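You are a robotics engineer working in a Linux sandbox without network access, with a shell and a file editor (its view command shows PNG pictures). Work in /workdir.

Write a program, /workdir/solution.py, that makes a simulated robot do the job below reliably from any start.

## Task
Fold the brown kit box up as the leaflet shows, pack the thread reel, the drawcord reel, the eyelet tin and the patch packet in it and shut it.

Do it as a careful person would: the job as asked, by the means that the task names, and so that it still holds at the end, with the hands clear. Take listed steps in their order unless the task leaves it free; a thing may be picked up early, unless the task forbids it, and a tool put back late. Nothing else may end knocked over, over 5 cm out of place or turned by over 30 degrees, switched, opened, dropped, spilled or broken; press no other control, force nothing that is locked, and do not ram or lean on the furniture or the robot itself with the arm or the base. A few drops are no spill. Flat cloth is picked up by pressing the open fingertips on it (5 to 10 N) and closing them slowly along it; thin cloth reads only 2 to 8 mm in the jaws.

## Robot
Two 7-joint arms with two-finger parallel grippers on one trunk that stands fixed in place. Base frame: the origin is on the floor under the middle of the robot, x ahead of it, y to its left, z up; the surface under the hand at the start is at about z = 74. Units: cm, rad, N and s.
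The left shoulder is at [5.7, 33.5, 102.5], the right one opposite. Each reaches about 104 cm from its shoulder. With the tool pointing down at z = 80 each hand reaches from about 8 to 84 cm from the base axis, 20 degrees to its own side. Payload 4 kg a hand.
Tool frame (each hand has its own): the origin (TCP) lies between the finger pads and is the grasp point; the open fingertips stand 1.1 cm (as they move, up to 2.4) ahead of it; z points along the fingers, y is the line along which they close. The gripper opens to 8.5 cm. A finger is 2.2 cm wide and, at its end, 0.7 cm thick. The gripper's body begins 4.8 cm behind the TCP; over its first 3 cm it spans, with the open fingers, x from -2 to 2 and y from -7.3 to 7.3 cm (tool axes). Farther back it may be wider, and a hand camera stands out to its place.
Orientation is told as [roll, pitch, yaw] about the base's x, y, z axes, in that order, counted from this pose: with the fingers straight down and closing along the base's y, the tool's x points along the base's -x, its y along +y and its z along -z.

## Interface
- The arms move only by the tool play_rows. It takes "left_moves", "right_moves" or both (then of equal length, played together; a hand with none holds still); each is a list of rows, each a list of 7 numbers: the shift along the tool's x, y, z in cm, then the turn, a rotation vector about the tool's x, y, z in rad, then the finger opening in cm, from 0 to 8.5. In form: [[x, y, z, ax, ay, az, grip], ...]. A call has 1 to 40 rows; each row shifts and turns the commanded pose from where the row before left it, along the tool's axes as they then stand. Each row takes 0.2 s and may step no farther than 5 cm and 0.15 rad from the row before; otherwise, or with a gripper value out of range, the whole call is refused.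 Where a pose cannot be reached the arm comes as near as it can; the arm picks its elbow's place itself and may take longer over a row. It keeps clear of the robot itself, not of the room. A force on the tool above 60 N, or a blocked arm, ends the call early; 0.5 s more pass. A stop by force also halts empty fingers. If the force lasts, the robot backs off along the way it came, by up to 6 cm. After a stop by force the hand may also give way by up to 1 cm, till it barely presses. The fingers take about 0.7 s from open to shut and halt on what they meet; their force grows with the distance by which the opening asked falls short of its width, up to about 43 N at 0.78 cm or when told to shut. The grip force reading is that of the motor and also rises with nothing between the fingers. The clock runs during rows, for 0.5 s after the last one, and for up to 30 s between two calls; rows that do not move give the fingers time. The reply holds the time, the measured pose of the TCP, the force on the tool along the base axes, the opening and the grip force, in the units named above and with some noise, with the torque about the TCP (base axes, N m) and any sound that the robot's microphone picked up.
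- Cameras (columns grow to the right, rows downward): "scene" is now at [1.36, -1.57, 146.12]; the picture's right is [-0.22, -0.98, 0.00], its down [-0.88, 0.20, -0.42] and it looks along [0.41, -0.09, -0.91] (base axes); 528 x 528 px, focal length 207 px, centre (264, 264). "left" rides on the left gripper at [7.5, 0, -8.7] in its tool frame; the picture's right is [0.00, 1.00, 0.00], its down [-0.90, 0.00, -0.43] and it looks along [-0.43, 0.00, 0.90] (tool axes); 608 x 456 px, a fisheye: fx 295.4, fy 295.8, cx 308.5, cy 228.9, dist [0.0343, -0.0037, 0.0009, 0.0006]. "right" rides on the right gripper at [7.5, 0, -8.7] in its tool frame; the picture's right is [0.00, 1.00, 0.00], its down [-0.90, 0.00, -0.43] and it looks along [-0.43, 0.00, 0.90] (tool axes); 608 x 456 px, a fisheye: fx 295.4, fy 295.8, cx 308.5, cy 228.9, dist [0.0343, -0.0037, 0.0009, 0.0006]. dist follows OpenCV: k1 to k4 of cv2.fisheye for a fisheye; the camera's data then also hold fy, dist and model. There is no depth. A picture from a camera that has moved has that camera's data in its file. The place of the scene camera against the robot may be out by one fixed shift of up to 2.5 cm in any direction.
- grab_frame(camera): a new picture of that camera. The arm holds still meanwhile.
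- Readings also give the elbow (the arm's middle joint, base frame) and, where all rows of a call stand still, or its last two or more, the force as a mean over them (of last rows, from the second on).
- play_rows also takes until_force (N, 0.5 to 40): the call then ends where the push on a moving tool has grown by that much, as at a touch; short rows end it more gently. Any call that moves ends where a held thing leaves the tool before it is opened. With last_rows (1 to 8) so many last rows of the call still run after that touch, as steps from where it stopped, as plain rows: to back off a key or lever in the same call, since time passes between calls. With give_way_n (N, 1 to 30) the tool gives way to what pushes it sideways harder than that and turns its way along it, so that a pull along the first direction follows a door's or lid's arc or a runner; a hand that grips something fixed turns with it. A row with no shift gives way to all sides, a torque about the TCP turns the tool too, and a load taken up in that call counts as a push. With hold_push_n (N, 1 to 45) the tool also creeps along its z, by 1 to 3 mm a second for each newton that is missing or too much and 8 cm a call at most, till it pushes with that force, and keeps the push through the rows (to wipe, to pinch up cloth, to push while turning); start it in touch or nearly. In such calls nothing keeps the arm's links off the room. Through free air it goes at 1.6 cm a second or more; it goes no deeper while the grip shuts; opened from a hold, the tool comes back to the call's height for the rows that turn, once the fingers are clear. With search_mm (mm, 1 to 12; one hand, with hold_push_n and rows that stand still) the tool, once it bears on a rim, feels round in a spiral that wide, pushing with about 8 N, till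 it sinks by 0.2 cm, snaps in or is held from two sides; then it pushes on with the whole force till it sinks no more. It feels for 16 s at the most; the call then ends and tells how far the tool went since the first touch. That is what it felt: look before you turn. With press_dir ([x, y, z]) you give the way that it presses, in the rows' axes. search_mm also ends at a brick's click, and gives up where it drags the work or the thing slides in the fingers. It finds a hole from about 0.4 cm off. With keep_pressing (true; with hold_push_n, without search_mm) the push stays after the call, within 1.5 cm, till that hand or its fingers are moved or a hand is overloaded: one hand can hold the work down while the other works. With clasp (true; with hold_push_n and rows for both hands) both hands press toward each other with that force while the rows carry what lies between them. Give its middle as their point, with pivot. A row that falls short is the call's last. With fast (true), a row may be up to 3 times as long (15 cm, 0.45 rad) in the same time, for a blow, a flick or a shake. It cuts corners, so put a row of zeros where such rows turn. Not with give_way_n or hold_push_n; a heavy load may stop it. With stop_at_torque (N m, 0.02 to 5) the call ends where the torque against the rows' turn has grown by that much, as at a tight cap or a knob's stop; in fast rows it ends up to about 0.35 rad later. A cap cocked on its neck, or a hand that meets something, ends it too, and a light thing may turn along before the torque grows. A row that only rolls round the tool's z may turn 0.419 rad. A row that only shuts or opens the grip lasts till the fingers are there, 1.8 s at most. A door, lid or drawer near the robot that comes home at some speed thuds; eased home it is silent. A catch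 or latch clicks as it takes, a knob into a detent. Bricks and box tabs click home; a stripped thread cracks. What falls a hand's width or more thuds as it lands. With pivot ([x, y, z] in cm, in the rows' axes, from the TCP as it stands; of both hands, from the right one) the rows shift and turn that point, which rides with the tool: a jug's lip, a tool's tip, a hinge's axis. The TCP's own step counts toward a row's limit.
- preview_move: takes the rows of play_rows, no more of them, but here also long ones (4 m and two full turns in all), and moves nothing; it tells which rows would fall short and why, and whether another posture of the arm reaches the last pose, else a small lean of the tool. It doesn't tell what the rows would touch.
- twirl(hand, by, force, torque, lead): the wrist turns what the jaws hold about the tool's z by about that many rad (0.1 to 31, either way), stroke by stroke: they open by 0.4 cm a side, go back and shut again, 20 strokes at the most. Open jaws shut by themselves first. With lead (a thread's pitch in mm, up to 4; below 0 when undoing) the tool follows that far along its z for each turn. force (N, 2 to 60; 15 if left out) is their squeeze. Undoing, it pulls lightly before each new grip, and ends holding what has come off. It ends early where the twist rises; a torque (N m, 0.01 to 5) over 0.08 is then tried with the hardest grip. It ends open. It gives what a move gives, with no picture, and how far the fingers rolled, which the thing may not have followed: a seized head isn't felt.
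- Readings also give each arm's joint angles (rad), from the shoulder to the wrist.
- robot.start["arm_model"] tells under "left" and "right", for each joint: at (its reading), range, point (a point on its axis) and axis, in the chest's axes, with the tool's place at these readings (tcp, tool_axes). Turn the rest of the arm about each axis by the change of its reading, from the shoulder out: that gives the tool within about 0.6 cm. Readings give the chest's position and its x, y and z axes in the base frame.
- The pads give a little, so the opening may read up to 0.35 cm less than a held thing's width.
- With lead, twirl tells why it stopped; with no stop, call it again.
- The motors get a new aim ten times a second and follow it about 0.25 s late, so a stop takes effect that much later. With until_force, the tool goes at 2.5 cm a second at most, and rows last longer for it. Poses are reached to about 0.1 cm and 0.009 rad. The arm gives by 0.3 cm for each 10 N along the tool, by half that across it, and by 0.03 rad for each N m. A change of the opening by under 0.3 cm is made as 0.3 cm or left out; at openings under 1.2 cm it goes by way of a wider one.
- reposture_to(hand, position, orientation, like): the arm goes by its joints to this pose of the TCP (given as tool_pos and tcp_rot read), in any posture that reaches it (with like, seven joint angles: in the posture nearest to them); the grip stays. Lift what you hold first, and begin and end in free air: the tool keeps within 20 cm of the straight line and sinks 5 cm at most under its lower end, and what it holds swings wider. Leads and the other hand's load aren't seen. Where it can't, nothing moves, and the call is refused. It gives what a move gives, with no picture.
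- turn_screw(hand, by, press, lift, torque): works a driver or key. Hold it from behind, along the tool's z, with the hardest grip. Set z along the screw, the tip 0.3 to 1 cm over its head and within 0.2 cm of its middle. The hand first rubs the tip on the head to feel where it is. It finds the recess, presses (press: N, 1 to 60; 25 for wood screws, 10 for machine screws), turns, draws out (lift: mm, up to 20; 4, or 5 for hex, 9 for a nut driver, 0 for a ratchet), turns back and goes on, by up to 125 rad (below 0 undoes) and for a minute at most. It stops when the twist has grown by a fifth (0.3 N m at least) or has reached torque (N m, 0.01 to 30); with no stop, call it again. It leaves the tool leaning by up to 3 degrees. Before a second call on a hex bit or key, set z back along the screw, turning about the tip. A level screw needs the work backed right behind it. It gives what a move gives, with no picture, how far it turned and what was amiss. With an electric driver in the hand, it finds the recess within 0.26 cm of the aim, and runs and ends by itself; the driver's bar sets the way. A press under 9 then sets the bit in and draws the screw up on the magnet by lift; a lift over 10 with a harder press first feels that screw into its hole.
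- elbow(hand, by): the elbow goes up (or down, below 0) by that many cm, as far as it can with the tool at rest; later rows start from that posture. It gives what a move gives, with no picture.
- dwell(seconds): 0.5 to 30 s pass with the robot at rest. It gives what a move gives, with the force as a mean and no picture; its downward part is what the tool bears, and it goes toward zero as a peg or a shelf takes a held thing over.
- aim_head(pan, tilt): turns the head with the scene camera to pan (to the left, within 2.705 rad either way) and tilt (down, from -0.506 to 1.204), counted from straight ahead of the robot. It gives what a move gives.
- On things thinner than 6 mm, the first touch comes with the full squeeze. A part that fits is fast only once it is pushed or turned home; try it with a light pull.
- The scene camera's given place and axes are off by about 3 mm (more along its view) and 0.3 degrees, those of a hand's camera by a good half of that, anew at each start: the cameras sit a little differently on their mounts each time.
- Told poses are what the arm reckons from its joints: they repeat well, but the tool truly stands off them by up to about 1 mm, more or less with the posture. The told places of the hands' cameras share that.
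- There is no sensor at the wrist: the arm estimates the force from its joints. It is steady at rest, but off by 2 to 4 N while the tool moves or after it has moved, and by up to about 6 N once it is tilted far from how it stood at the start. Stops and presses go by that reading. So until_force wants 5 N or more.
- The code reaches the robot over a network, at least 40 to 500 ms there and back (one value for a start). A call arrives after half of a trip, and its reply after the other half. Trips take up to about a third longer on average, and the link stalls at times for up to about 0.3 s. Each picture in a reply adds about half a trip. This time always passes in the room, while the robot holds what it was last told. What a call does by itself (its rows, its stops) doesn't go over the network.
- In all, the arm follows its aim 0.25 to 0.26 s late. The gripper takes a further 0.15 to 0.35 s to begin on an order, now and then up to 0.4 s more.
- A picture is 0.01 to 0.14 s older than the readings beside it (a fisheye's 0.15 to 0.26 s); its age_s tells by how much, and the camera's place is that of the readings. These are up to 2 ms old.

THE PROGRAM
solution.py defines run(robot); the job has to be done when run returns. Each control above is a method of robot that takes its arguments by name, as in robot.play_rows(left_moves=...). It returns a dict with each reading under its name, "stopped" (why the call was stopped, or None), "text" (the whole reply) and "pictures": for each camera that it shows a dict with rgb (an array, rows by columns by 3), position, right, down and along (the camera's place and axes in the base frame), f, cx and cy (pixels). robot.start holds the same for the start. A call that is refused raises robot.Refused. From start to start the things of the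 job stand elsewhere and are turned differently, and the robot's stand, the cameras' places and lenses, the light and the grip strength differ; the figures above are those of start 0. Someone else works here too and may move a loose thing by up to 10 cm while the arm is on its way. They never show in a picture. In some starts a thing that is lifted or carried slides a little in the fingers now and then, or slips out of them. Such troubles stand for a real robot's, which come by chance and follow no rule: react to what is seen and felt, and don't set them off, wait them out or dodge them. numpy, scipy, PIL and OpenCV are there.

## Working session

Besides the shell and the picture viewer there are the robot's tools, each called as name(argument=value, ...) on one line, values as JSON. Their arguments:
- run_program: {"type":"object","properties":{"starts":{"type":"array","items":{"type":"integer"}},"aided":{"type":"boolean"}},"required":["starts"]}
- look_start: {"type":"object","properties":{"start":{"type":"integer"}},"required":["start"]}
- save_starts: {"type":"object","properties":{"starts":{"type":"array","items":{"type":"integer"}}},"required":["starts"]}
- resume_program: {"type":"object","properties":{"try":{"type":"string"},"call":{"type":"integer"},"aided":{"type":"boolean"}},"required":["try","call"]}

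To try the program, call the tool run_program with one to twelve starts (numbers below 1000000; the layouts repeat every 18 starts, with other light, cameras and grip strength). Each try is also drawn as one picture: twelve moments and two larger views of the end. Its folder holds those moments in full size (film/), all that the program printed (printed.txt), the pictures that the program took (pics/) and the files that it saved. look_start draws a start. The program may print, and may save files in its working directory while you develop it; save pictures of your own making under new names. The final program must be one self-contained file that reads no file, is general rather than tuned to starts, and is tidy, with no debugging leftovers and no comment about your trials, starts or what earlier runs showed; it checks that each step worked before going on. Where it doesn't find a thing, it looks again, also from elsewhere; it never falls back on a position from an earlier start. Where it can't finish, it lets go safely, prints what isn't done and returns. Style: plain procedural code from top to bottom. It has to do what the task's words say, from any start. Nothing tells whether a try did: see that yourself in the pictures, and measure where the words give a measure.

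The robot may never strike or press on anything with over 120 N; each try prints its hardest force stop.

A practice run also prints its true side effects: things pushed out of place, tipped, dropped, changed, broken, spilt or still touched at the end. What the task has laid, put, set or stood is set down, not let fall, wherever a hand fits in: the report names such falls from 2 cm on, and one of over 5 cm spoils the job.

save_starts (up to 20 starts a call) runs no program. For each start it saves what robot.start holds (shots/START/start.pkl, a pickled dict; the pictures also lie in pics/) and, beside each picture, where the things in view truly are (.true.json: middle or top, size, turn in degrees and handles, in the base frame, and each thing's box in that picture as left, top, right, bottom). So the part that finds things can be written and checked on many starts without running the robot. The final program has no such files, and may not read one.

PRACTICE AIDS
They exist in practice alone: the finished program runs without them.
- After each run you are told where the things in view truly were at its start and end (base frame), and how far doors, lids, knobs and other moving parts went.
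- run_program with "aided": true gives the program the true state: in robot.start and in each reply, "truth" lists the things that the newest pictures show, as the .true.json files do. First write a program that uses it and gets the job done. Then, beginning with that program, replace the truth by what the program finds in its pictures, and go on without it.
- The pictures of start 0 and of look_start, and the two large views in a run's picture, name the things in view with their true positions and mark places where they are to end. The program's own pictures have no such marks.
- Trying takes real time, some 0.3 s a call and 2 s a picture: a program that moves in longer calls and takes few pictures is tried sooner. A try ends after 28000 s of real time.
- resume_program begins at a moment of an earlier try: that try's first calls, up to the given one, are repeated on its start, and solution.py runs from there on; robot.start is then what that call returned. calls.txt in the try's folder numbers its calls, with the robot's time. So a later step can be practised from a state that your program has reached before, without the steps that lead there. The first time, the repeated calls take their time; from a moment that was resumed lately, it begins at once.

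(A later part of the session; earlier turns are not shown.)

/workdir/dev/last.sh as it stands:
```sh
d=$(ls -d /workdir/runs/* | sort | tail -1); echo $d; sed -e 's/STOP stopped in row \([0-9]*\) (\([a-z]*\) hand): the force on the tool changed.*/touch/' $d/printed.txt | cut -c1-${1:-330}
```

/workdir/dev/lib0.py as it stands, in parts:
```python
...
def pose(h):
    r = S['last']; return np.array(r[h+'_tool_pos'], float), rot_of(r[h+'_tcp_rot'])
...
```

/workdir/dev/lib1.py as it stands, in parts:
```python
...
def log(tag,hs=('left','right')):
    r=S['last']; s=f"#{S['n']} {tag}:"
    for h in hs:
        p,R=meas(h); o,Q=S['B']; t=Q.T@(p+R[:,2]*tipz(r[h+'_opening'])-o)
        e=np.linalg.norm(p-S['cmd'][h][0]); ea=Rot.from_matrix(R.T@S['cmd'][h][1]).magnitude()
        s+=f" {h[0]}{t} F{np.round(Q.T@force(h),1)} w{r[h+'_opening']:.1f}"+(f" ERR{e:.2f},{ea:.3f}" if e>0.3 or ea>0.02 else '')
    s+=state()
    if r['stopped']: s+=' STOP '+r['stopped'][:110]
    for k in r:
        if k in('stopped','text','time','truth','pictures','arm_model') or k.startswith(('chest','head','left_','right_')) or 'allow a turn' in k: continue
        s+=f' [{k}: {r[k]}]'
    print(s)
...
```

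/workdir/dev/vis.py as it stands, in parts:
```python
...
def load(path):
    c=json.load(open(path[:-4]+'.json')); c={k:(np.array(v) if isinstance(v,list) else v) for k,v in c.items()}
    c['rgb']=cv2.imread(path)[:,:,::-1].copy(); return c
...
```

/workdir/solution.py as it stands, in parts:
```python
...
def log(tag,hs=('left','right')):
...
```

```bash
cd /workdir && sh dev/last.sh 420 | head -14; sed -i "s/or 'allow a turn' in k: continue/or 'allow a turn' in k or k.startswith('stop'): continue/" dev/lib1.py
```

```text
/workdir/runs/009_start2
#1 right away: r[ -0.01 -14.07  22.06] F[0.7 0.2 0.9] w0.0 box=[44.1, -22.2, 74.1],178
#3 holder above: r[ 3.96 -0.01  0.96] F[ 0.5 -0.2  2.3] w8.5 box=[44.1, -22.2, 74.1],178
#4 press: r[3.78 0.02 0.61] F[ 5.2 -0.7 30.6] w8.6 box=[44.1, -22.2, 74.1],178
#7 edge: l[-13.23   0.98  -0.04] F[-13.7  -0.2   2.5] w0.0 ERR0.77,0.013 box=[44.1, -22.2, 74.1],178
#8 arc: l[-11.35   0.97   3.86] F[-9.   1.5  4.2] w0.0 ERR0.63,0.010 Rs=51 box=[44.1, -22.2, 74.1],178
#9 release: l[-14.64   1.01   3.66] F[ 0.3 -1.   0.9] w0.0 Rs=22 box=[44.1, -22.2, 74.1],178
#10 under: l[-12.88   0.91   0.55] F[-0.6  0.1  3.4] w0.0 Rs=23 box=[44.2, -22.2, 74.1],179 STOP stopped in row 8 (right hand): the force on the tool passed its limit at 60 N (the readings are from after the [stops so far: 1, the hardest at 60 N] [stopped in row 8 (right hand): the force on the tool passed its limit at 60 N (the readings are from after the stop); the commanded pose is now the measured one]
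#11 push60: l[-10.24   0.97   3.23] F[-2.7 -1.1  0.6] w0.0 Rs=47 Ls=2 BW=1 box=[45.6, -22.3, 74.4],178,tilt2 [stops so far: 1, the hardest at 60 N]
#12 back15: l[-11.6    0.95   0.71] F[-2.2 -1.1  2.4] w0.0 Rs=17 Ls=1 box=[45.5, -22.3, 74.1],178 [stops so far: 1, the hardest at 60 N]
#13 w: l[-11.58   0.95   0.73] F[-2.1 -1.4  2.4] w0.0 r[3.84 0.02 0.71] F[2.3 0.2 4. ] w8.5 Rs=17 Ls=1 box=[45.6, -22.3, 74.1],178 [stops so far: 1, the hardest at 60 N]
#14 push90: l[-8.5   0.9   4.06] F[-2.4 -0.9 -0.4] w0.0 ERR0.33,0.005 Rs=56 Ls=2 BW=0 box=[46.4, -22.3, 74.3],179,tilt1 [stops so far: 1, the hardest at 60 N]
#15 wait: l[-8.45  0.95  4.05] F[-2.4 -1.1  0. ] w0.0 r[3.94 0.02 0.8 ] F[3.2 0.3 5.5] w8.5 Rs=56 Ls=1 box=[46.4, -22.3, 74.3],179,tilt1 [stops so far: 1, the hardest at 60 N]
#16 back35: l[-11.18   1.     1.91] F[ 1.5 -1.3  0.9] w0.0 Rs=30 Ls=1 box=[46.4, -22.3, 74.1],179 [stops so far: 1, the hardest at 60 N]
```

View /workdir/runs/009_start2/film.png

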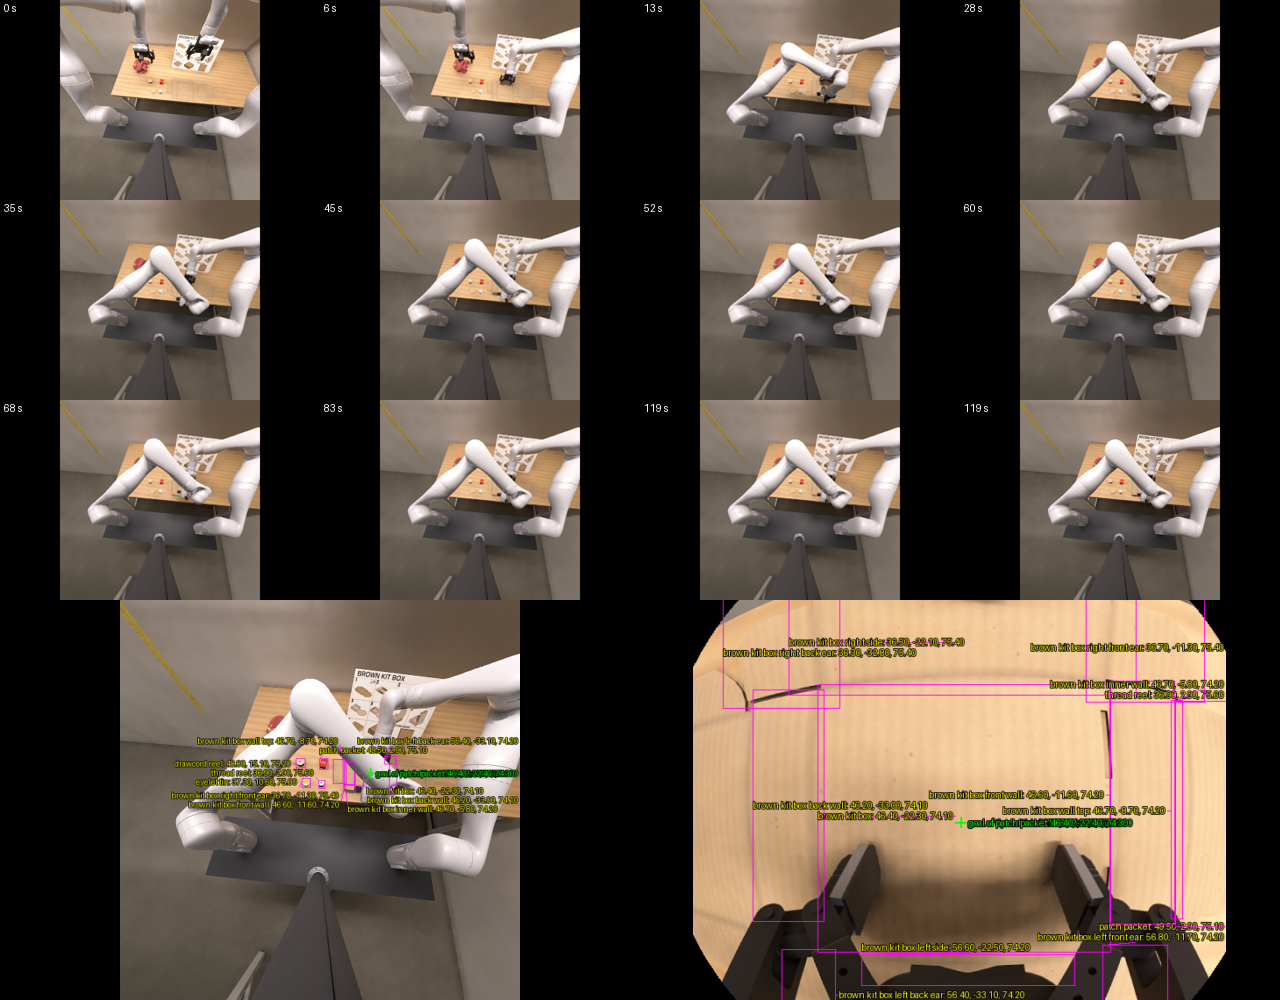

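```bash
mkdir -p /workdir/src && cd /workdir
cat > src/a_head.py <<'E'
"""Fold the kit box up as its leaflet shows, pack the four sewing things in it and shut it.

Lengths are in cm, angles in degrees unless they are joint angles. The box frame has its origin on
the table under the middle of the box's floor, with Y toward the front wall and Z up.
"""
import cv2
import numpy as np
from scipy.optimize import least_squares
from scipy.spatial.transform import Rotation

HANDS = ("left", "right")
UP = np.array([0.0, 0.0, 1.0])
TOOL_DOWN = np.diag([-1.0, 1.0, -1.0])

# What the program knows at the moment: the last readings, the aims of the hands, the things seen.
world = {}


class Failed(Exception):
    """A step could not be done."""


# ---------------------------------------------------------------------------- geometry

def turn(axis, degrees):
    return Rotation.from_rotvec(np.radians(degrees) * np.asarray(axis, float)).as_matrix()


def unit(v):
    return np.asarray(v, float) / np.linalg.norm(v, axis=-1, keepdims=True)


def cos(degrees):
    return np.cos(np.radians(degrees))


def sin(degrees):
    return np.sin(np.radians(degrees))


def box_axes(box=None):
    return turn(UP, (world["box"] if box is None else box)[2])


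def from_box(points, box=None):
    """Box frame to base frame; a box pose is (x, y, yaw)."""
    box = world["box"] if box is None else box
    return np.asarray(points, float) @ box_axes(box).T + [box[0], box[1], world["table"]]


def to_box(points):
    return (np.asarray(points, float) - from_box([0, 0, 0])) @ box_axes()


def attitude(camera_side, lean_x=0.0, lean_y=0.0):
    """Tool axes with the fingers down, the hand camera toward the given bearing, and the wrist
    leaning toward +X and +Y by the given angles."""
    return turn([1, 0, 0], -lean_y) @ turn([0, 1, 0], lean_x) @ turn(UP, camera_side - 180) @ TOOL_DOWN


def tip_reach(opening):
    """How far the fingertips stand ahead of the TCP."""
    return float(np.interp(opening, [0, 2, 4, 6, 7.3, 8.5], [2.43, 2.45, 2.28, 1.92, 1.55, 1.11]))


def tip_pose(point, axes, opening=0.0, spot=(0, 0, 0)):
    """The pose that puts a spot of the fingers (tool axes, from the middle of the tips) on a point.
    Point and axes are in the box frame; a pose is (TCP, tool axes, opening) in the base frame."""
    axes = box_axes() @ axes
    return from_box(point) - axes @ (np.asarray(spot, float) + UP * tip_reach(opening)), axes, opening


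def shifted(pose, by, opening=None):
    return pose[0] + np.asarray(by, float), pose[1], pose[2] if opening is None else opening

E
cat > src/b_arm.py <<'E'

# ---------------------------------------------------------------------------- model of the arms

def other(hand):
    return HANDS[hand == "left"]


def joints(hand):
    return np.array(world["now"][hand + "_joint angles"], float)


def forward(hand, q):
    """For each row of joint angles: the joints' points and axes, the TCP and the tool axes."""
    model = world["arms"][hand]
    axes, shift = np.tile(world["chest axes"], (len(q), 1, 1)), np.tile(world["chest"], (len(q), 1))
    points, directions = [], []
    for j in range(7):
        point = axes @ model["point"][j] + shift
        direction = axes @ unit(model["axis"][j])
        step = Rotation.from_rotvec(direction * (q[:, j:j + 1] - model["at"][j])).as_matrix()
        axes, shift = step @ axes, np.einsum("nij,nj->ni", step, shift - point) + point
        points.append(point)
        directions.append(direction)
    tool_axes = axes @ np.array(model["tool_axes"]).T
    return np.stack(points, 1), np.stack(directions, 1), axes @ model["tcp"] + shift, tool_axes


def inverse(hand, tcp, axes, swing, q=None):
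    """Joint angles for each pose, with the elbow up and swung sideways by `swing` cm.
    Also tells by how much each pose is missed."""
    shoulder = forward(hand, joints(hand)[None])[0][0, 1]
    reach = tcp - 31.0 * axes[:, :, 2] - shoulder
    sideways = unit(np.cross(UP, reach))
    if q is None:
        q = np.tile([0.0, 0.4, 0.0, 1.6, 0.0, 1.1, 0.0], (len(tcp), 1))
        for j, now, wanted in ((0, lambda f: f[0][:, 5] - shoulder, reach), (6, lambda f: f[3][:, :, 0], axes[:, :, 0])):
            found = forward(hand, q)
            axis, start = found[1][:, j], now(found)
            start = start - axis * (start * axis).sum(1, keepdims=True)
            q[:, j] += np.arctan2((np.cross(start, wanted) * axis).sum(1), (start * wanted).sum(1))
    for _ in range(25):
        points, directions, got, got_axes = forward(hand, q)
        error = np.hstack([tcp - got, 25 * Rotation.from_matrix(axes @ got_axes.transpose(0, 2, 1)).as_rotvec(),
                           0.3 * (swing - ((points[:, 3] - shoulder) * sideways).sum(1))[:, None]])
        if np.abs(error).max() < 0.02:
            break
        elbow = (np.cross(directions, points[:, 3:4] - points) * sideways[:, None]).sum(2) * (np.arange(7) < 3)
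        slope = np.concatenate([np.cross(directions, got[:, None] - points), 25 * directions, 0.3 * elbow[..., None]], 2)
        step = np.linalg.solve(slope @ slope.transpose(0, 2, 1) + 2.0 * np.eye(7), slope @ error[..., None])[..., 0]
        q = q + step * np.minimum(1, 0.4 / (np.abs(step).max(1, keepdims=True) + 1e-9))
    return q, np.linalg.norm(error[:, :6], axis=1)


def hand_balls(opening):
    """Balls (x, y, z, radius in the tool frame) that cover the gripper and its cameras."""
    half, tip = opening / 2, tip_reach(opening)
    balls = [[0, 0, -7.5, 3.0], [0, 0, -12.5, 4.4], [0, 0, -17.5, 4.4], [-3.8, 0, -10.1, 2.8], [7.9, 0, -9.7, 2.4],
             [5, 0, -11.3, 1.5], [6, 0, -16, 2.7], [6, 3, -16, 2.5], [6, -3, -16, 2.5]]
    for side in (1, -1):
        balls += [[0, side * (half + 0.4), tip - 0.9, 1.2], [0, side * (half + 0.5), tip - 2.7, 1.3],
                  [0, side * (half + 1.6), tip - 5.0, 1.9], [0, side * (3.6 + 0.6 * half), tip - 7.0, 2.0],
                  [0, side * (5.0 + 0.35 * half), -6.3 - 0.45 * half, 2.0]]
    return np.array(balls, float)


def arm_balls(hand, q, opening):
    """For each row of joint angles, the middles of the balls that cover arm and hand; and their radii."""
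    points, _, tcp, axes = forward(hand, q)
    local = hand_balls(opening)
    middles, radii = [tcp[:, None] + local[:, :3] @ axes.transpose(0, 2, 1)], [local[:, 3]]
    for a, b, sizes in ((0, 1, [6.5, 6.5]), (1, 3, [8.5, 7.5, 6.5, 6.5, 6.5, 7.5, 8.5]),
                        (3, 5, [8.5, 7.0, 6.0, 6.0, 6.5, 7.5]), (5, 6, [7.5, 6.0, 5.0])):
        share = np.linspace(0, 1 if b < 6 else 0.6, len(sizes))[None, :, None]
        middles.append(points[:, a:a + 1] * (1 - share) + points[:, b:b + 1] * share)
        radii.append(sizes)
    return np.concatenate(middles, 1), np.concatenate(radii)


def room_gap(middles, radii):
    """The least gap between the balls and the leaflet, the robot's mast or the things on the table."""
    gaps = [np.hypot(middles[..., 0] + 3, middles[..., 1]) - 9.0 - radii]
    if "leaflet" in world:
        foot, axes, size = world["leaflet"]
        local = (middles - foot) @ axes
        gaps.append(np.linalg.norm(local - np.clip(local, size[0], size[1]), axis=-1) - radii)
    for place in world.get("standing", []):
        gaps.append(np.linalg.norm(middles - place, axis=-1) - 2.0 - radii)
    return np.min(gaps, axis=(0, -1))


def postures(hand, options):
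    """Work out each option, a list of poses, with several swings of the elbow. Gives, for each such
    way, the option's number, the joint angles at its first pose, the balls that it sweeps with their
    radii, and its margin in cm to the ends of the joints and to the room."""
    swings = np.array([0.0, 12.0, -12.0])
    index, swing = np.repeat(np.arange(len(options)), len(swings)), np.tile(swings, len(options))
    limits = np.array(world["arms"][hand]["range"])
    limits[3, 0] = 0.45
    q, first, margin, swept, sizes = None, None, np.full(len(index), 9.0), [], []
    for k in range(len(options[0])):
        tcp, axes = (np.array([options[i][k][part] for i in index]) for part in (0, 1))
        q, missed = inverse(hand, tcp, axes, swing, q)
        if first is None:
            first = q = (q + np.pi) % (2 * np.pi) - np.pi
        middles, radii = arm_balls(hand, q, options[0][k][2])
        to_limit = 15 * np.minimum(q - limits[:, 0], limits[:, 1] - q).min(1)
        margin = np.min([margin, to_limit, room_gap(middles, radii), np.where(missed > 0.3, -missed, 9.0)], axis=0)
        swept.append(middles)
        sizes.append(radii)
    return index, first, np.concatenate(swept, 1), np.concatenate(sizes), margin - 0.02 * np.abs(swing)


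def ball_gap(middles, radii, other_middles, other_radii):
    """The least gap between each set of balls and one other set."""
    squares = (middles ** 2).sum(-1)[..., None] + (other_middles ** 2).sum(-1) - 2 * middles @ other_middles.T
    return (np.sqrt(np.maximum(squares, 0)) - radii[:, None] - other_radii).min((-1, -2))


def best_way(hand, options, enough=3.0):
    """The option with the most room beside the other arm as it stands; among those with enough
    room the earliest. Gives its number, its first joint angles and its margin."""
    index, q, middles, radii, margin = postures(hand, options)
    beside, sizes = arm_balls(other(hand), joints(other(hand))[None], world["aim"][other(hand)][2])
    margin = np.minimum(margin, ball_gap(middles, radii, beside[0], sizes))
    best = np.argmax(np.minimum(margin, enough) + 0.01 * margin - 0.3 * index / len(options))
    return index[best], q[best], margin[best]


def best_pair(hand, options, other_options, enough=3.0):
    """Like best_way, for the options of one hand together with those of the other."""
    ways = postures(hand, options), postures(other(hand), other_options)
    merit = [np.minimum(w[4], enough) - 0.3 * w[0] / (w[0].max() + 1) for w in ways]
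    mine, theirs = (np.argsort(-m)[:40] for m in merit)
    best = None
    for j in theirs:
        gap = ball_gap(ways[0][2][mine], ways[0][3], ways[1][2][j], ways[1][3])
        margin = np.minimum(np.minimum(ways[0][4][mine], ways[1][4][j]), gap)
        score = np.minimum(margin, enough) + 0.01 * margin + 0.5 * (merit[0][mine] + merit[1][j])
        i = np.argmax(score)
        if best is None or score[i] > best[0]:
            best = score[i], (ways[0][0][mine[i]], ways[0][1][mine[i]]), (ways[1][0][j], ways[1][1][j]), margin[i]
    return best[1:]

E
cat > dev/offline.py <<'E'
import pickle,json,glob,time,sys
for f in sorted(glob.glob('/workdir/src/*.py')): exec(compile(open(f).read(),f,'exec'))
np.set_printoptions(precision=2,suppress=True,linewidth=200)
def load_start(i):
    s=pickle.load(open(f'/workdir/shots/{i}/start.pkl','rb'))
    T={}
    for c in ['scene','left','right']:
        for t in json.load(open(f'/workdir/shots/{i}/pics/000_{c}.true.json'))['things']: T[t['name']]=t
    world.clear(); world.update({'now':s,'arms':s['arm_model'],'chest':np.array(s['chest position']),'chest axes':np.array(s['chest axes']).T,'table':74.0})
    b=T['brown kit box']; world['box']=np.array([b['centre'][0],b['centre'][1],(b['yaw'])%360-180])
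    world['aim']={h:(np.array(s[h+'_tool_pos']),TOOL_DOWN,8.5) for h in HANDS}
    return s,T
E
cat > dev/t1.py <<'E'
exec(open('/workdir/dev/offline.py').read())
s,T=load_start(2)
for h in HANDS:
    f=forward(h,joints(h)[None]); print(f[2],s[h+'_tool_pos'],f[0][0,3],s[h+'_elbow'], np.linalg.norm(f[2][0]-f[0][0,5]))
import itertools
def side_path(sg,R,Y):
    return [tip_pose([sg*14.7,Y,0],R),tip_pose([sg*11,Y,4.3],R),tip_pose([sg*6.4,Y,3.4],R)]
for bx in ((35,-15,0),(35,-22,0),(40,-30,0),(45,-22,0),(64,-20,0)):
    world['box']=np.array(bx,float)
    ax=np.stack([[0,1,0],[sin(27),0,cos(27)],[cos(27),0,-sin(27)]],1)
    world['leaflet']=(np.array([bx[0]+21,-10,74.]),ax,np.array([[-21,0,0],[21,30,1.]]))
    for sg in (-1,1):
      for hand in HANDS:
        ly=1 if hand=='left' else -1
        P=[(c,l,Y) for l in (0,10,20,30) for c in (0,180) for Y in (0,3)]
        H=[(c,lx,l) for l in (25,35,45) for lx in (0,20,-20) for c in (0,90,180,270)]
        t=time.time()
        a,b,m=best_pair(hand,[side_path(sg,attitude(c,0,ly*l),ly*Y) for c,l,Y in P],[[tip_pose([-sg*4,-ly*2,0.4],attitude(c,lx,-ly*l))] for c,lx,l in H])
        print(bx,sg,hand,'push',P[a[0]],'hold',H[b[0]],'margin %.1f'%m,a[1],b[1],'%.1fs'%(time.time()-t))
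E
python3 dev/t1.py
```

```text
[[51.83 16.44 97.87]] [51.79, 16.48, 97.89] [ 27.96  34.6  138.35] [27.9, 34.6, 138.39] 30.95000161533098
[[ 50.53 -20.07 105.04]] [50.52, -20.07, 105.07] [ 26.06 -39.63 138.88] [25.99, -39.62, 138.92] 30.95004684980894
(35, -15, 0) -1 left push (180, 0, 0) hold (0, 20, 25) margin 5.5 [ 0.93  0.9  -0.6   1.64  0.65  0.81  1.33] [-0.3   0.91 -0.54  1.86 -0.04  0.77 -0.01] 0.1s
(35, -15, 0) -1 right push (0, 0, 0) hold (0, 0, 25) margin -0.4 [ 0.42  0.64 -0.65  2.54  1.41  0.37 -2.36] [ 0.78  0.8   0.02  1.82 -1.02  0.39  0.16] 0.1s
(35, -15, 0) 1 left push (180, 20, 3) hold (180, 20, 25) margin 4.0 [ 0.33  1.02 -0.61  1.45  0.42  0.59  2.19] [ 0.49  0.82  0.59  2.16 -1.01  1.04 -2.16] 0.1s
(35, -15, 0) 1 right push (180, 0, 3) hold (90, -20, 25) margin 4.6 [-0.05  0.85 -0.59  1.78  0.68  0.73  2.23] [ 0.8   0.83 -0.53  2.16  2.18  0.61  1.45] 0.1s
(35, -22, 0) -1 left push (0, 0, 3) hold (0, 20, 25) margin 4.4 [ 0.96  0.97 -0.61  1.49  0.65  0.9  -1.79] [-0.45  0.92 -0.54  1.85  0.03  0.84  0.07] 0.1s
(35, -22, 0) -1 right push (0, 0, 0) hold (0, 0, 25) margin -2.7 [ 0.19  0.65 -0.66  2.7   1.81  0.39 -2.57] [ 0.88  0.87  0.02  1.63 -0.79  0.42 -0.17] 0.1s
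(35, -22, 0) 1 left push (180, 20, 3) hold (180, 20, 25) margin 4.0 [ 0.44  1.11 -0.67  1.24  0.52  0.7   2.07] [ 0.3   0.82  0.59  2.15 -0.89  1.03 -2.06] 0.1s
(35, -22, 0) 1 right push (180, 0, 3) hold (90, -20, 25) margin 4.6 [-0.21  0.82 -0.59  1.85  0.7   0.69  2.35] [ 0.88  0.89 -0.53  1.94  1.91  0.58  1.7 ] 0.1s
(40, -30, 0) -1 left push (180, 0, 3) hold (0, 0, 25) margin 3.6 [ 0.96  1.17 -0.76  1.06  0.76  1.16  1.47] [-0.72  0.83 -0.56  2.   -0.03  0.53  0.32] 0.1s
(40, -30, 0) -1 right push (0, 30, 3) hold (0, 0, 25) margin 0.5 [-0.69  0.71  0.03  2.49 -0.97  0.5   1.7 ] [ 0.9   1.02  0.03  1.23 -0.53  0.61 -0.5 ] 0.1s
(40, -30, 0) 1 left push (180, 20, 3) hold (0, 0, 25) margin 4.0 [ 0.79  1.22  0.04  0.73 -0.34  0.97  2.52] [-0.82  0.77 -0.56  2.25 -0.07  0.37  0.43] 0.1s
(40, -30, 0) 1 right push (0, 10, 3) hold (90, 0, 25) margin 3.3 [-0.11  0.79  0.02  1.7  -0.3   0.69  0.36] [ 1.01  0.94  0.03  1.44 -0.6   0.46 -2.07] 0.1s
(45, -22, 0) -1 left push (180, 0, 0) hold (0, 20, 25) margin 5.5 [ 0.84  1.09 -0.69  1.21  0.7   1.07  1.55] [-0.4   1.05 -0.59  1.47  0.1   1.08 -0.01] 0.1s
(45, -22, 0) -1 right push (0, 0, 0) hold (0, 0, 25) margin 1.4 [-0.05  0.65 -0.63  2.42  1.17  0.4  -1.63] [ 0.75  0.98  0.02  1.34 -0.62  0.61 -0.26] 0.1s
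(45, -22, 0) 1 left push (180, 20, 3) hold (0, 0, 25) margin 4.6 [ 0.66  1.17  0.03  0.83 -0.38  0.95  2.69] [ 0.29  0.77  0.62  2.19 -1.24  0.91  1.31] 0.1s
(45, -22, 0) 1 right push (180, 0, 3) hold (0, -20, 25) margin 4.4 [-0.19  0.97 -0.62  1.47  0.66  0.91  2.51] [ 1.06  0.84  0.05  1.81 -0.72 -0.08 -0.39] 0.1s
(64, -20, 0) -1 left push (0, 10, 3) hold (0, 0, 25) margin 3.9 [ 0.49  1.14 -0.73  1.13  0.66  0.95 -1.18] [-0.04  1.06  0.02  1.14 -0.54  1.03  0.35] 0.1s
(64, -20, 0) -1 right push (0, 0, 3) hold (0, 0, 35) margin 3.3 [ 0.24  0.72  0.02  1.86 -0.03  0.56 -0.2 ] [ 0.78  1.54  1.5   0.69 -2.11  1.5  -0.06] 0.1s
(64, -20, 0) 1 left push (0, 30, 3) hold (0, 0, 25) margin -4.9 [ 0.26  1.6  -1.56  0.45  1.16  1.07 -0.62] [-0.05  0.91  0.02  1.51 -0.62  0.85  0.5 ] 0.1s
(64, -20, 0) 1 right push (0, 20, 0) hold (0, 0, 25) margin -1.2 [-0.17  1.55 -1.57  0.47  1.22  1.46 -0.29] [ 0.61  1.13  0.03  0.96 -0.51  0.86 -0.3 ] 0.1s
```

```bash
cd /workdir && cat > src/c_move.py <<'E'

# ---------------------------------------------------------------------------- moving

def call(control, **arguments):
    reply = getattr(world["robot"], control)(**arguments)
    if "left_tool_pos" in reply:
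        world["now"] = reply
    return reply


def measured(hand):
    now = world["now"]
    axes = Rotation.from_euler("xyz", now[hand + "_tcp_rot"]).as_matrix() @ TOOL_DOWN
    return np.array(now[hand + "_tool_pos"], float), axes, now[hand + "_opening"]


def aim(hand):
    return world["aim"][hand]


def aim_where_it_is(hand):
    world["aim"][hand] = measured(hand)[:2] + (aim(hand)[2],)


def force(hand):
    return np.array(world["now"][hand + "_force"], float)


def fingertips(hand):
    """The middle of the fingertips, in the box frame."""
    tcp, axes, opening = measured(hand)
    return to_box(tcp + axes[:, 2] * tip_reach(opening))


def move(hand, *poses, step=3.0, rest=0, **options):
    """Go through the poses in straight lines, then stand still for `rest` rows.
    True if a touch that was asked for ended the move."""
    rows, passed = [], []
    tcp, axes, _ = aim(hand)
    for goal, goal_axes, opening in poses:
        spin = Rotation.from_matrix(axes.T @ goal_axes).as_rotvec()
        count = int(np.ceil(max(np.linalg.norm(goal - tcp) / step, np.linalg.norm(spin) / 0.12, 1e-3)))
        stride = (goal - tcp) / count
        for _ in range(count):
            rows.append([float(v) for v in (*(axes.T @ stride), *(spin / count), opening)])
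            tcp, axes = tcp + stride, axes @ Rotation.from_rotvec(spin / count).as_matrix()
            passed.append((tcp, axes, opening))
    rows += [[0.0] * 6 + rows[-1][6:]] * rest
    passed += passed[-1:] * rest
    for first in range(0, len(rows), 40):
        reply = call("play_rows", **{hand + "_moves": rows[first:first + 40]}, **options)
        world["aim"][hand] = passed[:first + 40][-1]
        if reply["stopped"] or "hold_push_n" in options or "out of reach" in reply["text"]:
            aim_where_it_is(hand)
        if reply["stopped"] and "as much as was asked" in reply["stopped"]:
            return True
        if reply["stopped"]:
            raise Failed(f"the {hand} hand was stopped: {reply['stopped']}")
        if "out of reach" in reply["text"]:
            raise Failed(f"the {hand} hand could not reach its place")
    return False


def set_opening(hand, opening):
    if abs(aim(hand)[2] - opening) > 0.01:
        move(hand, shifted(aim(hand), 0, opening), rest=2)


def rise(hand, height):
    """Go straight up until the fingertips are this high over the table, as far as the arm reaches."""
    missing = height - fingertips(hand)[2]
    if missing > 0.5:
        move(hand, shifted(aim(hand), UP * missing), step=4.0)
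        aim_where_it_is(hand)


def sweep_gap(hand, start, end, opening):
    """The least gap to the table's things, the room and the other arm while the joints go from start to end."""
    q = start + np.linspace(0, 1, 14)[:, None] * (end - start)
    middles, radii = arm_balls(hand, q, opening)
    beside, sizes = arm_balls(other(hand), joints(other(hand))[None], aim(other(hand))[2])
    gaps = np.minimum(room_gap(middles, radii), ball_gap(middles, radii, beside[0], sizes))
    gaps = np.minimum(gaps, (middles[..., 2] - radii).min(1) - world["table"] - 5.5)
    if "lid" in world:
        gaps = np.minimum(gaps, ball_gap(middles, radii, world["lid"], np.full(len(world["lid"]), 1.5)))
    return gaps.min() - min(0.0, gaps[0] - 1.5, gaps[-1] - 1.5)


def home_pose(hand):
    side = 1 if hand == "left" else -1
    return np.array([42.0, 40.0 * side, world["table"] + 34.0]), attitude(0.0), 0.0


def travel(hand, pose, q):
    """Go through free air to a pose, in the posture q, by a detour if the direct way is too tight."""
    opening = min(aim(hand)[2], pose[2])
    set_opening(hand, opening)
    start, ways = joints(hand), [[]]
    if sweep_gap(hand, start, q, opening) < 1.4:
        here = measured(hand)
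        for via in (shifted(here, 12 * UP), shifted(pose, 12 * UP), shifted(here, 24 * UP), shifted(pose, 24 * UP), home_pose(hand)):
            found, missed = inverse(hand, via[0][None], via[1][None], np.zeros(1))
            found = (found[0] + np.pi) % (2 * np.pi) - np.pi
            if missed[0] < 0.3 and (np.abs(found) < np.abs(world["arms"][hand]["range"]).max(1) - 0.05).all():
                ways.append([(via, found)])
        ways += [a + b for a in ways[1:] for b in ways[1:] if a is not b]

    def merit(way):
        stops = [start] + [stop[1] for stop in way] + [q]
        return min(1.4, *(sweep_gap(hand, a, b, opening) for a, b in zip(stops, stops[1:]))) - 0.1 * len(way)

    for via, like in max(ways, key=merit) + [(pose, q)]:
        reply = call("reposture_to", hand=hand, position=via[0].tolist(), like=like.tolist(),
                     orientation=Rotation.from_matrix(via[1] @ TOOL_DOWN).as_euler("xyz").tolist())
        world["aim"][hand] = (via[0], via[1], opening)
        if reply["stopped"]:
            aim_where_it_is(hand)
            raise Failed(f"the {hand} arm was stopped: {reply['stopped']}")
    set_opening(hand, pose[2])


def park(hand):
    """Take the hand up and out to its own side."""
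    rise(hand, 12.0)
    pose = home_pose(hand)
    if np.linalg.norm(measured(hand)[0] - pose[0]) > 3:
        travel(hand, pose, best_way(hand, [[pose]])[1])


def press_down(hand, newtons):
    """Press along the fingers and keep the push on until this hand is moved again."""
    move(hand, aim(hand), rest=6, hold_push_n=newtons, keep_pressing=True)

E
cat > src/f_fold.py <<'E'

# ---------------------------------------------------------------------------- folding the tray

def outward(hand):
    """The sign of Y on this hand's side of the box."""
    return 1 if hand == "left" else -1


def holding_options(hand, x, y):
    """Ways to set the shut fingers on the box's floor at (x, y), leaning toward the hand's own side."""
    leans = [(0, 25), (0, 35), (20, 25), (-20, 25), (20, 35), (-20, 35), (0, 45), (-20, 45), (20, 45)]
    all_axes = [attitude(side, lean_x, lean_y * outward(hand)) for lean_x, lean_y in leans for side in (0, 90, 180, 270)]
    return [[tip_pose([x, y, z], axes) for z in (12.0, 1.2)] for axes in all_axes]


def take_places(hand, options, x, y, newtons=25):
    """The other hand holds the box's floor down at (x, y), and this one goes to the first pose of
    the option that has the most room beside it. Gives that option's number."""
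    holder, holds = other(hand), holding_options(other(hand), x, y)
    (number, q), (hold, hold_q), margin = best_pair(hand, options, holds)
    if margin < 0:
        raise Failed("there is no room for both hands at the box")
    for each in HANDS:
        rise(each, 12.0)
    if sweep_gap(holder, hold_q, hold_q, 0.0) < 1.4 or sweep_gap(holder, joints(holder), hold_q, 0.0) < 1.4 or \
            ball_gap(*arm_balls(holder, hold_q[None], 0.0), *[a.squeeze() for a in arm_balls(hand, joints(hand)[None], aim(hand)[2])]) < 3:
        park(hand)
    travel(holder, holds[hold][0], hold_q)
    move(holder, holds[hold][1])
    press_down(holder, newtons)
    travel(hand, options[number][0], q)
    return number


def fold_side(sign, overbend=116.0):
    """Raise a side wall by its edge with the side of the fingers, and bend it past upright."""
    hand = "left" if sign < 0 else "right"
    choices = [(attitude(side, 0, lean * outward(hand)), y * outward(hand)) for lean in (0, 10, 20, 30) for y in (2, 4) for side in (0, 180)]

    def at(out, z, axes, y):
        return tip_pose([sign * (7.65 + out + 1.1), y, z + 0.47 * abs(axes[1, 2])], axes)

    number = take_places(hand, [[at(6, 12, *c), at(6, 0, *c), at(2, 4.5, *c), at(-2.5, 3.4, *c)] for c in choices], -sign * 3.5, 0.0)
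    choice = choices[number]
    move(hand, at(5.8, 0.8, *choice))
    move(hand, at(5.8, -0.3, *choice), step=0.2, until_force=5)
    floor = to_box(aim(hand)[0])[2] - to_box(at(5.8, 0, *choice)[0])[2] - 0.08
    move(hand, at(5.8, floor, *choice), at(4.1, floor, *choice), step=0.4, rest=2)
    arc = [at(5.1 * cos(a) - np.interp(a, [0, 35, 62], [1.0, 0.9, 0.2]), 5.1 * sin(a) + floor, *choice) for a in range(4, 62, 4)]
    for k in range(0,len(arc),3): move(hand, *arc[k:k+3],rest=2)
    for a in (75,90,105,overbend):
        move(hand, at(3.5 / np.tan(np.radians(a)) + 0.15, 3.5 if a>80 else 4.0, *choice), step=0.5, rest=3)
    move(hand, at(2.0, 3.5, *choice), step=1.0)

E
cat > dev/hooks.py <<'E'

# ======== dev hooks
import json, time, traceback
np.set_printoptions(precision=2, suppress=True, linewidth=200)
DEV = {'T': {}, 'n': 0, 'fresh': set(), 'quiet': False}
SH={'right side':'Rs','left side':'Ls','right front ear':'Rfe','left front ear':'Lfe','right back ear':'Rbe','left back ear':'Lbe','front wall':'FW','wall top':'WT','inner wall':'IW','back wall':'BW','lid':'Lid','right lid wing':'Rw','left lid wing':'Lw','lid flap':'Fl'}
def dev_take(r):
    if 'truth' in r:
        DEV['fresh']=set()
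        for t in r['truth']: DEV['T'][t['name']]=t; DEV['fresh'].add(t['name'])
def dev_state(full=False):
    s=''; last=DEV.setdefault('ang',{})
    for n,k in SH.items():
        t=DEV['T'].get('brown kit box '+n)
        if t and (full or abs(t['now']-last.get(k,0))>0.7) and 'brown kit box '+n in DEV['fresh']: s+=f" {k}={t['now']:.0f}"; last[k]=t['now']
    b=DEV['T'].get('brown kit box')
    if b:
        v=np.array([*b['centre'],b['yaw']%360-180,b.get('tilt',0)])
        if full or np.abs(v-DEV.get('bv',0)).max()>0.11: s+=f" box={v}"; DEV['bv']=v
    return s
_call=call
def call(control, **a):
    t0=time.time()
    try: r=_call(control, **a)
    except Exception as e:
        DEV['n']+=1; print('#',DEV['n'],control,'RAISED',str(e)[:300]); raise
    DEV['n']+=1; dev_take(r)
    if DEV['quiet']: return r
    import sys
    f=sys._getframe(1); names=[]
    while f and f.f_code.co_name not in('run','_run'):
        if f.f_code.co_name not in('move','<lambda>'): names.append(f.f_code.co_name+(':%d'%f.f_lineno if len(names)==0 else ''))
        f=f.f_back
    h=a.get('hand') or ('left' if 'left_moves' in a else 'right' if 'right_moves' in a else None)
    s=f"#{DEV['n']} {'<'.join(names[:2])} "
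    if h and 'box' in world and 'left_tool_pos' in r:
        s+=f"{h[0]}{np.round(fingertips(h),2)} F{np.round(force(h)@box_axes(),0)} w{r[h+'_opening']:.1f}"
        if control=='reposture_to': s+=f" dq{np.abs(joints(h)-a['like']).max():.2f}"
    else: s+=control
    s+=dev_state()
    if r['stopped']: s+=' touch' if 'as much as was asked' in r['stopped'] else ' STOP '+r['stopped'][:150]
    for k in r:
        if k in('stopped','text','time','truth','pictures','arm_model') or k.startswith(('chest','head','left_','right_','stop')) or 'allow a turn' in k: continue
        s+=f' [{k}: {r[k]}]'
    print(s)
    return r
def true_box():
    b=DEV['T']['brown kit box']; yaw=b['yaw']%360-180
    P=[(DEV['T']['brown kit box '+n]['pivot'],p) for n,p in (('front wall',(0,8.15)),('back wall',(0,-8.15)),('left side',(7.65,0)),('right side',(-7.65,0))) if 'brown kit box '+n in DEV['fresh']]+[(b['centre'],(0,0))]
    A=np.array([p[0][:2] for p in P]); B=np.array([p[1] for p in P],float)
    ax=[DEV['T']['brown kit box '+n]['axis'] for n in ('front wall',) if 'brown kit box '+n in DEV['fresh']]
    if len(P)>=4:
        a=A-A.mean(0); c=B-B.mean(0); y2=np.degrees(np.arctan2((c[:,0]*a[:,1]-c[:,1]*a[:,0]).sum(),(a*c).sum())); yaw=0.5*yaw+0.5*y2
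    R=turn(UP,yaw)[:2,:2]
    return np.array([*(A-B@R.T).mean(0),yaw])
def dev_init(robot,n0=0):
    s=robot.start; DEV['n']=n0; dev_take(s)
    arms=s.get('arm_model') or ARMS0
    world.update({'robot':robot,'now':s,'arms':arms,'chest':np.array(s.get('chest position',[0,0,102.48])),'chest axes':np.array(s.get('chest axes',np.eye(3))).T,'table':74.0})
    world['aim']={h:measured(h)[:2]+(float(np.clip(round(s[h+'_opening'],1),0,8.5)),) for h in HANDS}
    if 'brown kit box' in DEV['T']: world['box']=true_box()
def true_leaflet(c,yaw):
    ax=turn(UP,yaw+90)@np.stack([[0,1,0],[sin(30),0,cos(30)],[cos(30),0,-sin(30)]],1)
    world['leaflet']=(np.array([c[0],c[1],74.])+turn(UP,yaw+90)@[-9.65,0,0],ax,np.array([[-21,0,0],[21,30.5,1.]]))
def snap(cam): return call('grab_frame',camera=cam)['pictures'][cam]
E
python3 - <<'E'
import pickle
s=pickle.load(open('/workdir/shots/2/start.pkl','rb'))
open('/workdir/dev/hooks.py','a').write('ARMS0='+repr(s['arm_model'])+'\n')
E
cat > dev/build.sh <<'E'
cd /workdir; cat src/*.py dev/hooks.py ${1:-dev/exp.py} > solution.py; python3 -m py_compile solution.py
E
cat > dev/exp.py <<'E'
def run(robot):
    dev_init(robot)
    true_leaflet([77,-20],-98)
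    fold_side(-1)
    fold_side(1)
    park('right'); park('left'); snap('scene'); print(dev_state(True))
E
sh dev/build.sh
```

```text
(no output)
```

run_program(starts=[2], aided=true)

```text
start 2: the program ran to its end; ended at 105 s after 45 calls; force stops 0; side effects: none; picture: runs/010_start2/film.png
truly, at the start (base frame, cm): brown kit box middle [44.1, -22.2, 74.1], turned 178.0 degrees; thread reel middle [36.9, 2.9, 75.6], turned 80.0 degrees; brown kit box inside top [44.1, -22.3, 74.3], turned 178.0 degrees; drawcord reel middle [48.8, 15.1, 75.2], turned 59.0 degrees; eyelet tin middle [37.3, 10.6, 75.0], turned -76.0 degrees; patch packet middle [49.5, 2.9, 75.1], turned -96.0 degrees; red long-sleeved top middle [69.1, 29.3, 76.4], its own corners (two of the hem, then the upper outer ends) [[70.4, 38.9, 74.5], [77.9, 20.7, 74.3], [71.6, 25.0, 74.8], [63.6, 28.7, 74.3]], the middle of its top edge [75.7, 31.7, 74.1], 20% lying open; brown kit box left side middle [54.3, -22.4, 74.1], turned to -0.0 degrees (shut 90.0, open 0.0); brown kit box left front ear middle [54.6, -11.7, 74.1], turned to -0.0 degrees (shut 90.0, open 0.0); brown kit box front wall middle [44.4, -11.4, 74.1], turned to -0.0 degrees (shut 90.0, open 0.0); brown kit box inner wall middle [44.6, -5.7, 74.1], turned to 0.0 degrees (shut 90.0, open 0.0); brown kit box wall top middle [44.5, -8.6, 74.1], turned to -0.0 degrees (shut 90.0, open 0.0); brown kit box left back ear middle [54.0, -33.1, 74.1], turned to 0.0 degrees (shut 90.0, open 0.0); brown kit box back wall middle [43.8, -32.9, 74.1], turned to -0.0 degrees (shut 90.0, open 0.0); brown kit box right side middle [33.9, -21.9, 74.1], turned to -0.0 degrees (shut 90.0, open 0.0); brown kit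 box right front ear middle [34.2, -11.2, 74.1], turned to -0.0 degrees (shut 90.0, open 0.0)
truly, at the end (base frame, cm): brown kit box middle [44.1, -22.9, 74.2], turned 178.0 degrees; thread reel middle [36.9, 2.9, 75.6], turned 80.0 degrees; brown kit box inside top [44.0, -23.0, 74.3], turned 178.0 degrees; drawcord reel middle [48.8, 15.1, 75.2], turned 59.0 degrees; eyelet tin middle [37.3, 10.6, 75.0], turned -76.0 degrees; patch packet middle [49.5, 2.9, 75.1], turned -96.0 degrees; brown kit box lid middle [43.3, -43.8, 74.1], turned to 0.0 degrees (shut 90.0, open 0.0); brown kit box back wall middle [43.6, -33.6, 74.1], turned to -0.0 degrees (shut 90.0, open 0.0); brown kit box right lid wing middle [34.1, -43.8, 74.2], turned to 0.0 degrees (shut 90.0, open 0.0); brown kit box right back ear middle [33.5, -33.1, 74.2], turned to 0.0 degrees (shut 90.0, open 0.0); brown kit box left lid wing middle [52.4, -44.5, 74.2], turned to 0.0 degrees (shut 90.0, open 0.0); brown kit box left back ear middle [53.8, -33.9, 74.2], turned to 0.0 degrees (shut 90.0, open 0.0); brown kit box lid flap middle [42.9, -53.5, 74.1], turned to 0.0 degrees (shut 90.0, open 0.0); brown kit box right side middle [33.8, -22.5, 74.2], turned to 0.1 degrees (shut 90.0, open 0.0); brown kit box left side middle [54.3, -23.3, 74.2], turned to 0.1 degrees (shut 90.0, open 0.0); red long-sleeved top middle [69.1, 29.3, 76.4], its own corners (two of the hem, then the upper outer ends) [[70.4, 38.9, 74.5], [77.9, 20.7, 74.3], [71.6, 25.0, 74.8], [63.6, 28.7, 74.3]], the middle of its top edge [75.7, 31.7, 74.1], 20% lying open
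truly, parts that move: brown kit box left side turns from 90 (shut) to 0 (open) degrees: -0 at the start, -0 to 11 on the way, 0.1 at the end; brown kit box left front ear turns from 90 (shut) to 0 (open) degrees: -0 at the start, -0 to -0 on the way, 0 at the end; brown kit box front wall turns from 90 (shut) to 0 (open) degrees: -0 at the start, -0 to -0 on the way, 0 at the end; brown kit box inner wall turns from 90 (shut) to 0 (open) degrees: 0 at the start, 0 to 0 on the way, -0 at the end; brown kit box wall top turns from 90 (shut) to 0 (open) degrees: -0 at the start, -0 to -0 on the way, -0 at the end; brown kit box left back ear turns from 90 (shut) to 0 (open) degrees: 0 at the start, 0 to 0 on the way, 0 at the end; brown kit box back wall turns from 90 (shut) to 0 (open) degrees: -0 at the start, -0 to -0 on the way, -0 at the end; brown kit box right side turns from 90 (shut) to 0 (open) degrees: -0 at the start, -0 to 5.5 on the way, 0.1 at the end
 3.88  -0.04] F[-10.   1.   7.] w0.0
#10 fold_side:401 l[-13.43   4.06   0.45] F[-9.  0.  0.] w0.0 Rs=6 box=[ 44.5 -21.7  74.1  -2.    0. ]
#11 fold_side:401 l[-12.51   4.02   1.71] F[ 0. -2.  2.] w0.0 Rs=0
#12 fold_side:401 l[-12.01   3.95   2.67] F[-0. -2.  1.] w0.0
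#13 fold_side:401 l[-11.61   3.97   3.45] F[-1. -3.  2.] w0.0
#14 fold_side:401 l[-11.13   4.     4.08] F[-0. -1. -0.] w0.0
#15 fold_side:403 l[-9.86  4.06  4.05] F[ 0. -3.  1.] w0.0
#16 fold_side:403 l[-8.94  4.07  3.56] F[ 0. -1.  2.] w0.0
#17 fold_side:403 l[-8.09  4.    3.56] F[ 1. -3.  1.] w0.0
#18 fold_side:403 l[-7.3   4.02  3.57] F[1. 1. 0.] w0.0
#19 fold_side:404 l[-10.81   4.05   3.58] F[-0. -1. -1.] w0.0
#20 rise:291<take_places l[-10.77   4.03  11.9 ] F[-1. -2.  1.] w0.0
#21 rise:291<take_places r[ 3.45  1.3  10.95] F[-1.  1. -1.] w0.0
#22 rise:291<park r[ 3.52  1.3  12.01] F[-0.  0. -1.] w0.0
#23 travel:331<park r[ -1.6  -17.91  31.62] F[ 1.  1. -1.] w0.0 dq0.00
#24 travel:331<take_places l[-3.55 -0.01 12.  ] F[-1. -1.  1.] w0.0 dq0.01
#25 take_places:380<fold_side l[-3.48  0.07  1.16] F[ 0. -1.  2.] w0.0
#26 press_down:350<take_places l[-3.22 -1.17  0.85] F[-4. 10. 23.] w0.0 box=[ 44.6 -22.5  74.1  -2.    0. ]
#27 travel:331<take_places r[14.77 -3.96 12.01] F[-1. -1.  1.] w0.0 dq0.00
#28 fold_side:396 r[14.56 -3.99  0.84] F[-1. -0.  1.] w0.0
#29 fold_side:397 r[14.52 -3.96 -0.06] F[-1. -1.  5.] w0.0
#30 fold_side:399 r[13.78 -4.22 -0.01] F[12. -2.  0.] w0.0 box=[ 44.  -22.7  74.1  -2.    0. ]
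#31 fold_side:401 r[13.65 -4.27  0.96] F[12. -4. -2.] w0.0 Ls=11
#32 fold_side:401 r[12.45 -3.98  1.76] F[ 1. -1. -1.] w0.0 Ls=0
#33 fold_side:401 r[11.97 -3.97  2.67] F[ 0.  0. -1.] w0.0
#34 fold_side:401 r[11.57 -3.91  3.47] F[ 1. -1. -1.] w0.0
#35 fold_side:401 r[11.01 -3.99  4.13] F[ 2.  0. -0.] w0.0
#36 fold_side:403 r[ 9.87 -3.99  4.08] F[0. 1. 0.] w0.0
#37 fold_side:403 r[ 8.91 -4.01  3.55] F[1. 0. 0.] w0.0
#38 fold_side:403 r[ 7.95 -4.    3.51] F[ 1. -1.  1.] w0.0
#39 fold_side:403 r[ 7.23 -4.01  3.58] F[ 1. -0. -0.] w0.0 box=[ 44.  -22.9  74.1  -2.    0. ]
#40 fold_side:404 r[10.83 -3.98  3.61] F[-1. -1.  1.] w0.0
#41 rise:291<park r[10.77 -4.03 12.03] F[1. 0. 0.] w0.0
#42 travel:331<park r[ -1.54 -17.83  31.56] F[ 0. -0.  1.] w0.0 dq0.05
#43 rise:291<park l[-3.44 -1.41 10.5 ] F[-0. -1.  2.] w0.0
#44 travel:331<park l[-4.   62.12 31.56] F[ 1. -1.  1.] w0.0 dq0.06
#45 snap:470 grab_frame [taken: ]
 Rs=0 Ls=0 Rbe=0 Lbe=0 BW=-0 Lid=0 Rw=0 Lw=0 Fl=0 box=[ 44.1 -22.9  74.2  -2.    0. ]
```

```bash
cd /workdir && python3 - <<'E'
import re
p='src/c_move.py'; s=open(p).read()
s=s.replace('''    """Press along the fingers and keep the push on until this hand is moved again."""
    move(hand, aim(hand), rest=6, hold_push_n=newtons, keep_pressing=True)''','''    """Press straight down and keep the push on until this hand is moved again."""
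    move(hand, aim(hand), rest=6, hold_push_n=newtons, keep_pressing=True, press_dir=(-UP @ aim(hand)[1]).tolist())''')
open(p,'w').write(s)
E
cat > dev/exp.py <<'E'
def run(robot):
    dev_init(robot)
    true_leaflet([77,-20],-98)
    hand='left'; sign=-1
    A=attitude(270,0,0)
    take_places(hand,[[tip_pose([-14,0,12],A),tip_pose([-14,0,0],A)]],3.5,0,35)
    DEV['quiet']=True
    V=[('back',attitude(270),0,(0,0,0),0.62),('side',attitude(180),0,(0,0,0),1.1),('front8',attitude(270,-9),2.5,None,0),('front20',attitude(270,-20),1.5,None,0)]
    for nm,A,w,spot,half in V:
      for pre in (0.4,0.7,1.0,1.4):
        world['box']=true_box()
        if spot is None: spot=(0,-np.sign(A[0,1])*w/2,0)
        def at(out,z): return tip_pose([sign*(7.65+out+half),0,z],A,w,spot)
        move(hand,at(5.8,3)); aim_where_it_is(hand); move(hand,at(5.8,0.7))
        move(hand,at(5.8,-0.3),step=0.2,until_force=5)
        floor=to_box(aim(hand)[0])[2]-to_box(at(5.8,0)[0])[2]-0.08
        move(hand,at(5.8,floor),at(5.1-pre,floor),step=0.4,rest=2)
        s=f"{nm} pre{pre} floor{floor:.2f} tip{fingertips(hand)} F{force(hand)[0]:.0f}:"
        for a in (6,12,18):
            move(hand,at(5.1*cos(a)-pre,5.1*sin(a)+floor),step=0.3,rest=2)
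            s+=f"  z{fingertips(hand)[2]:.2f} F{force(hand)[0]:.0f},{force(hand)[2]:.0f} a{DEV['T']['brown kit box right side']['now']:.1f}"
        if DEV['T']['brown kit box right side']['now']>5:
            move(hand,at(5.1*cos(9)-pre,5.1*sin(9)+floor),at(5.1-pre,floor+0.1),step=0.3)
        move(hand,shifted(aim(hand),box_axes()@[-pre-1,0,0]),rest=2)
        print(s,' rest',DEV['T']['brown kit box right side']['now'],true_box())
E
sh dev/build.sh
```

```text
(no output)
```

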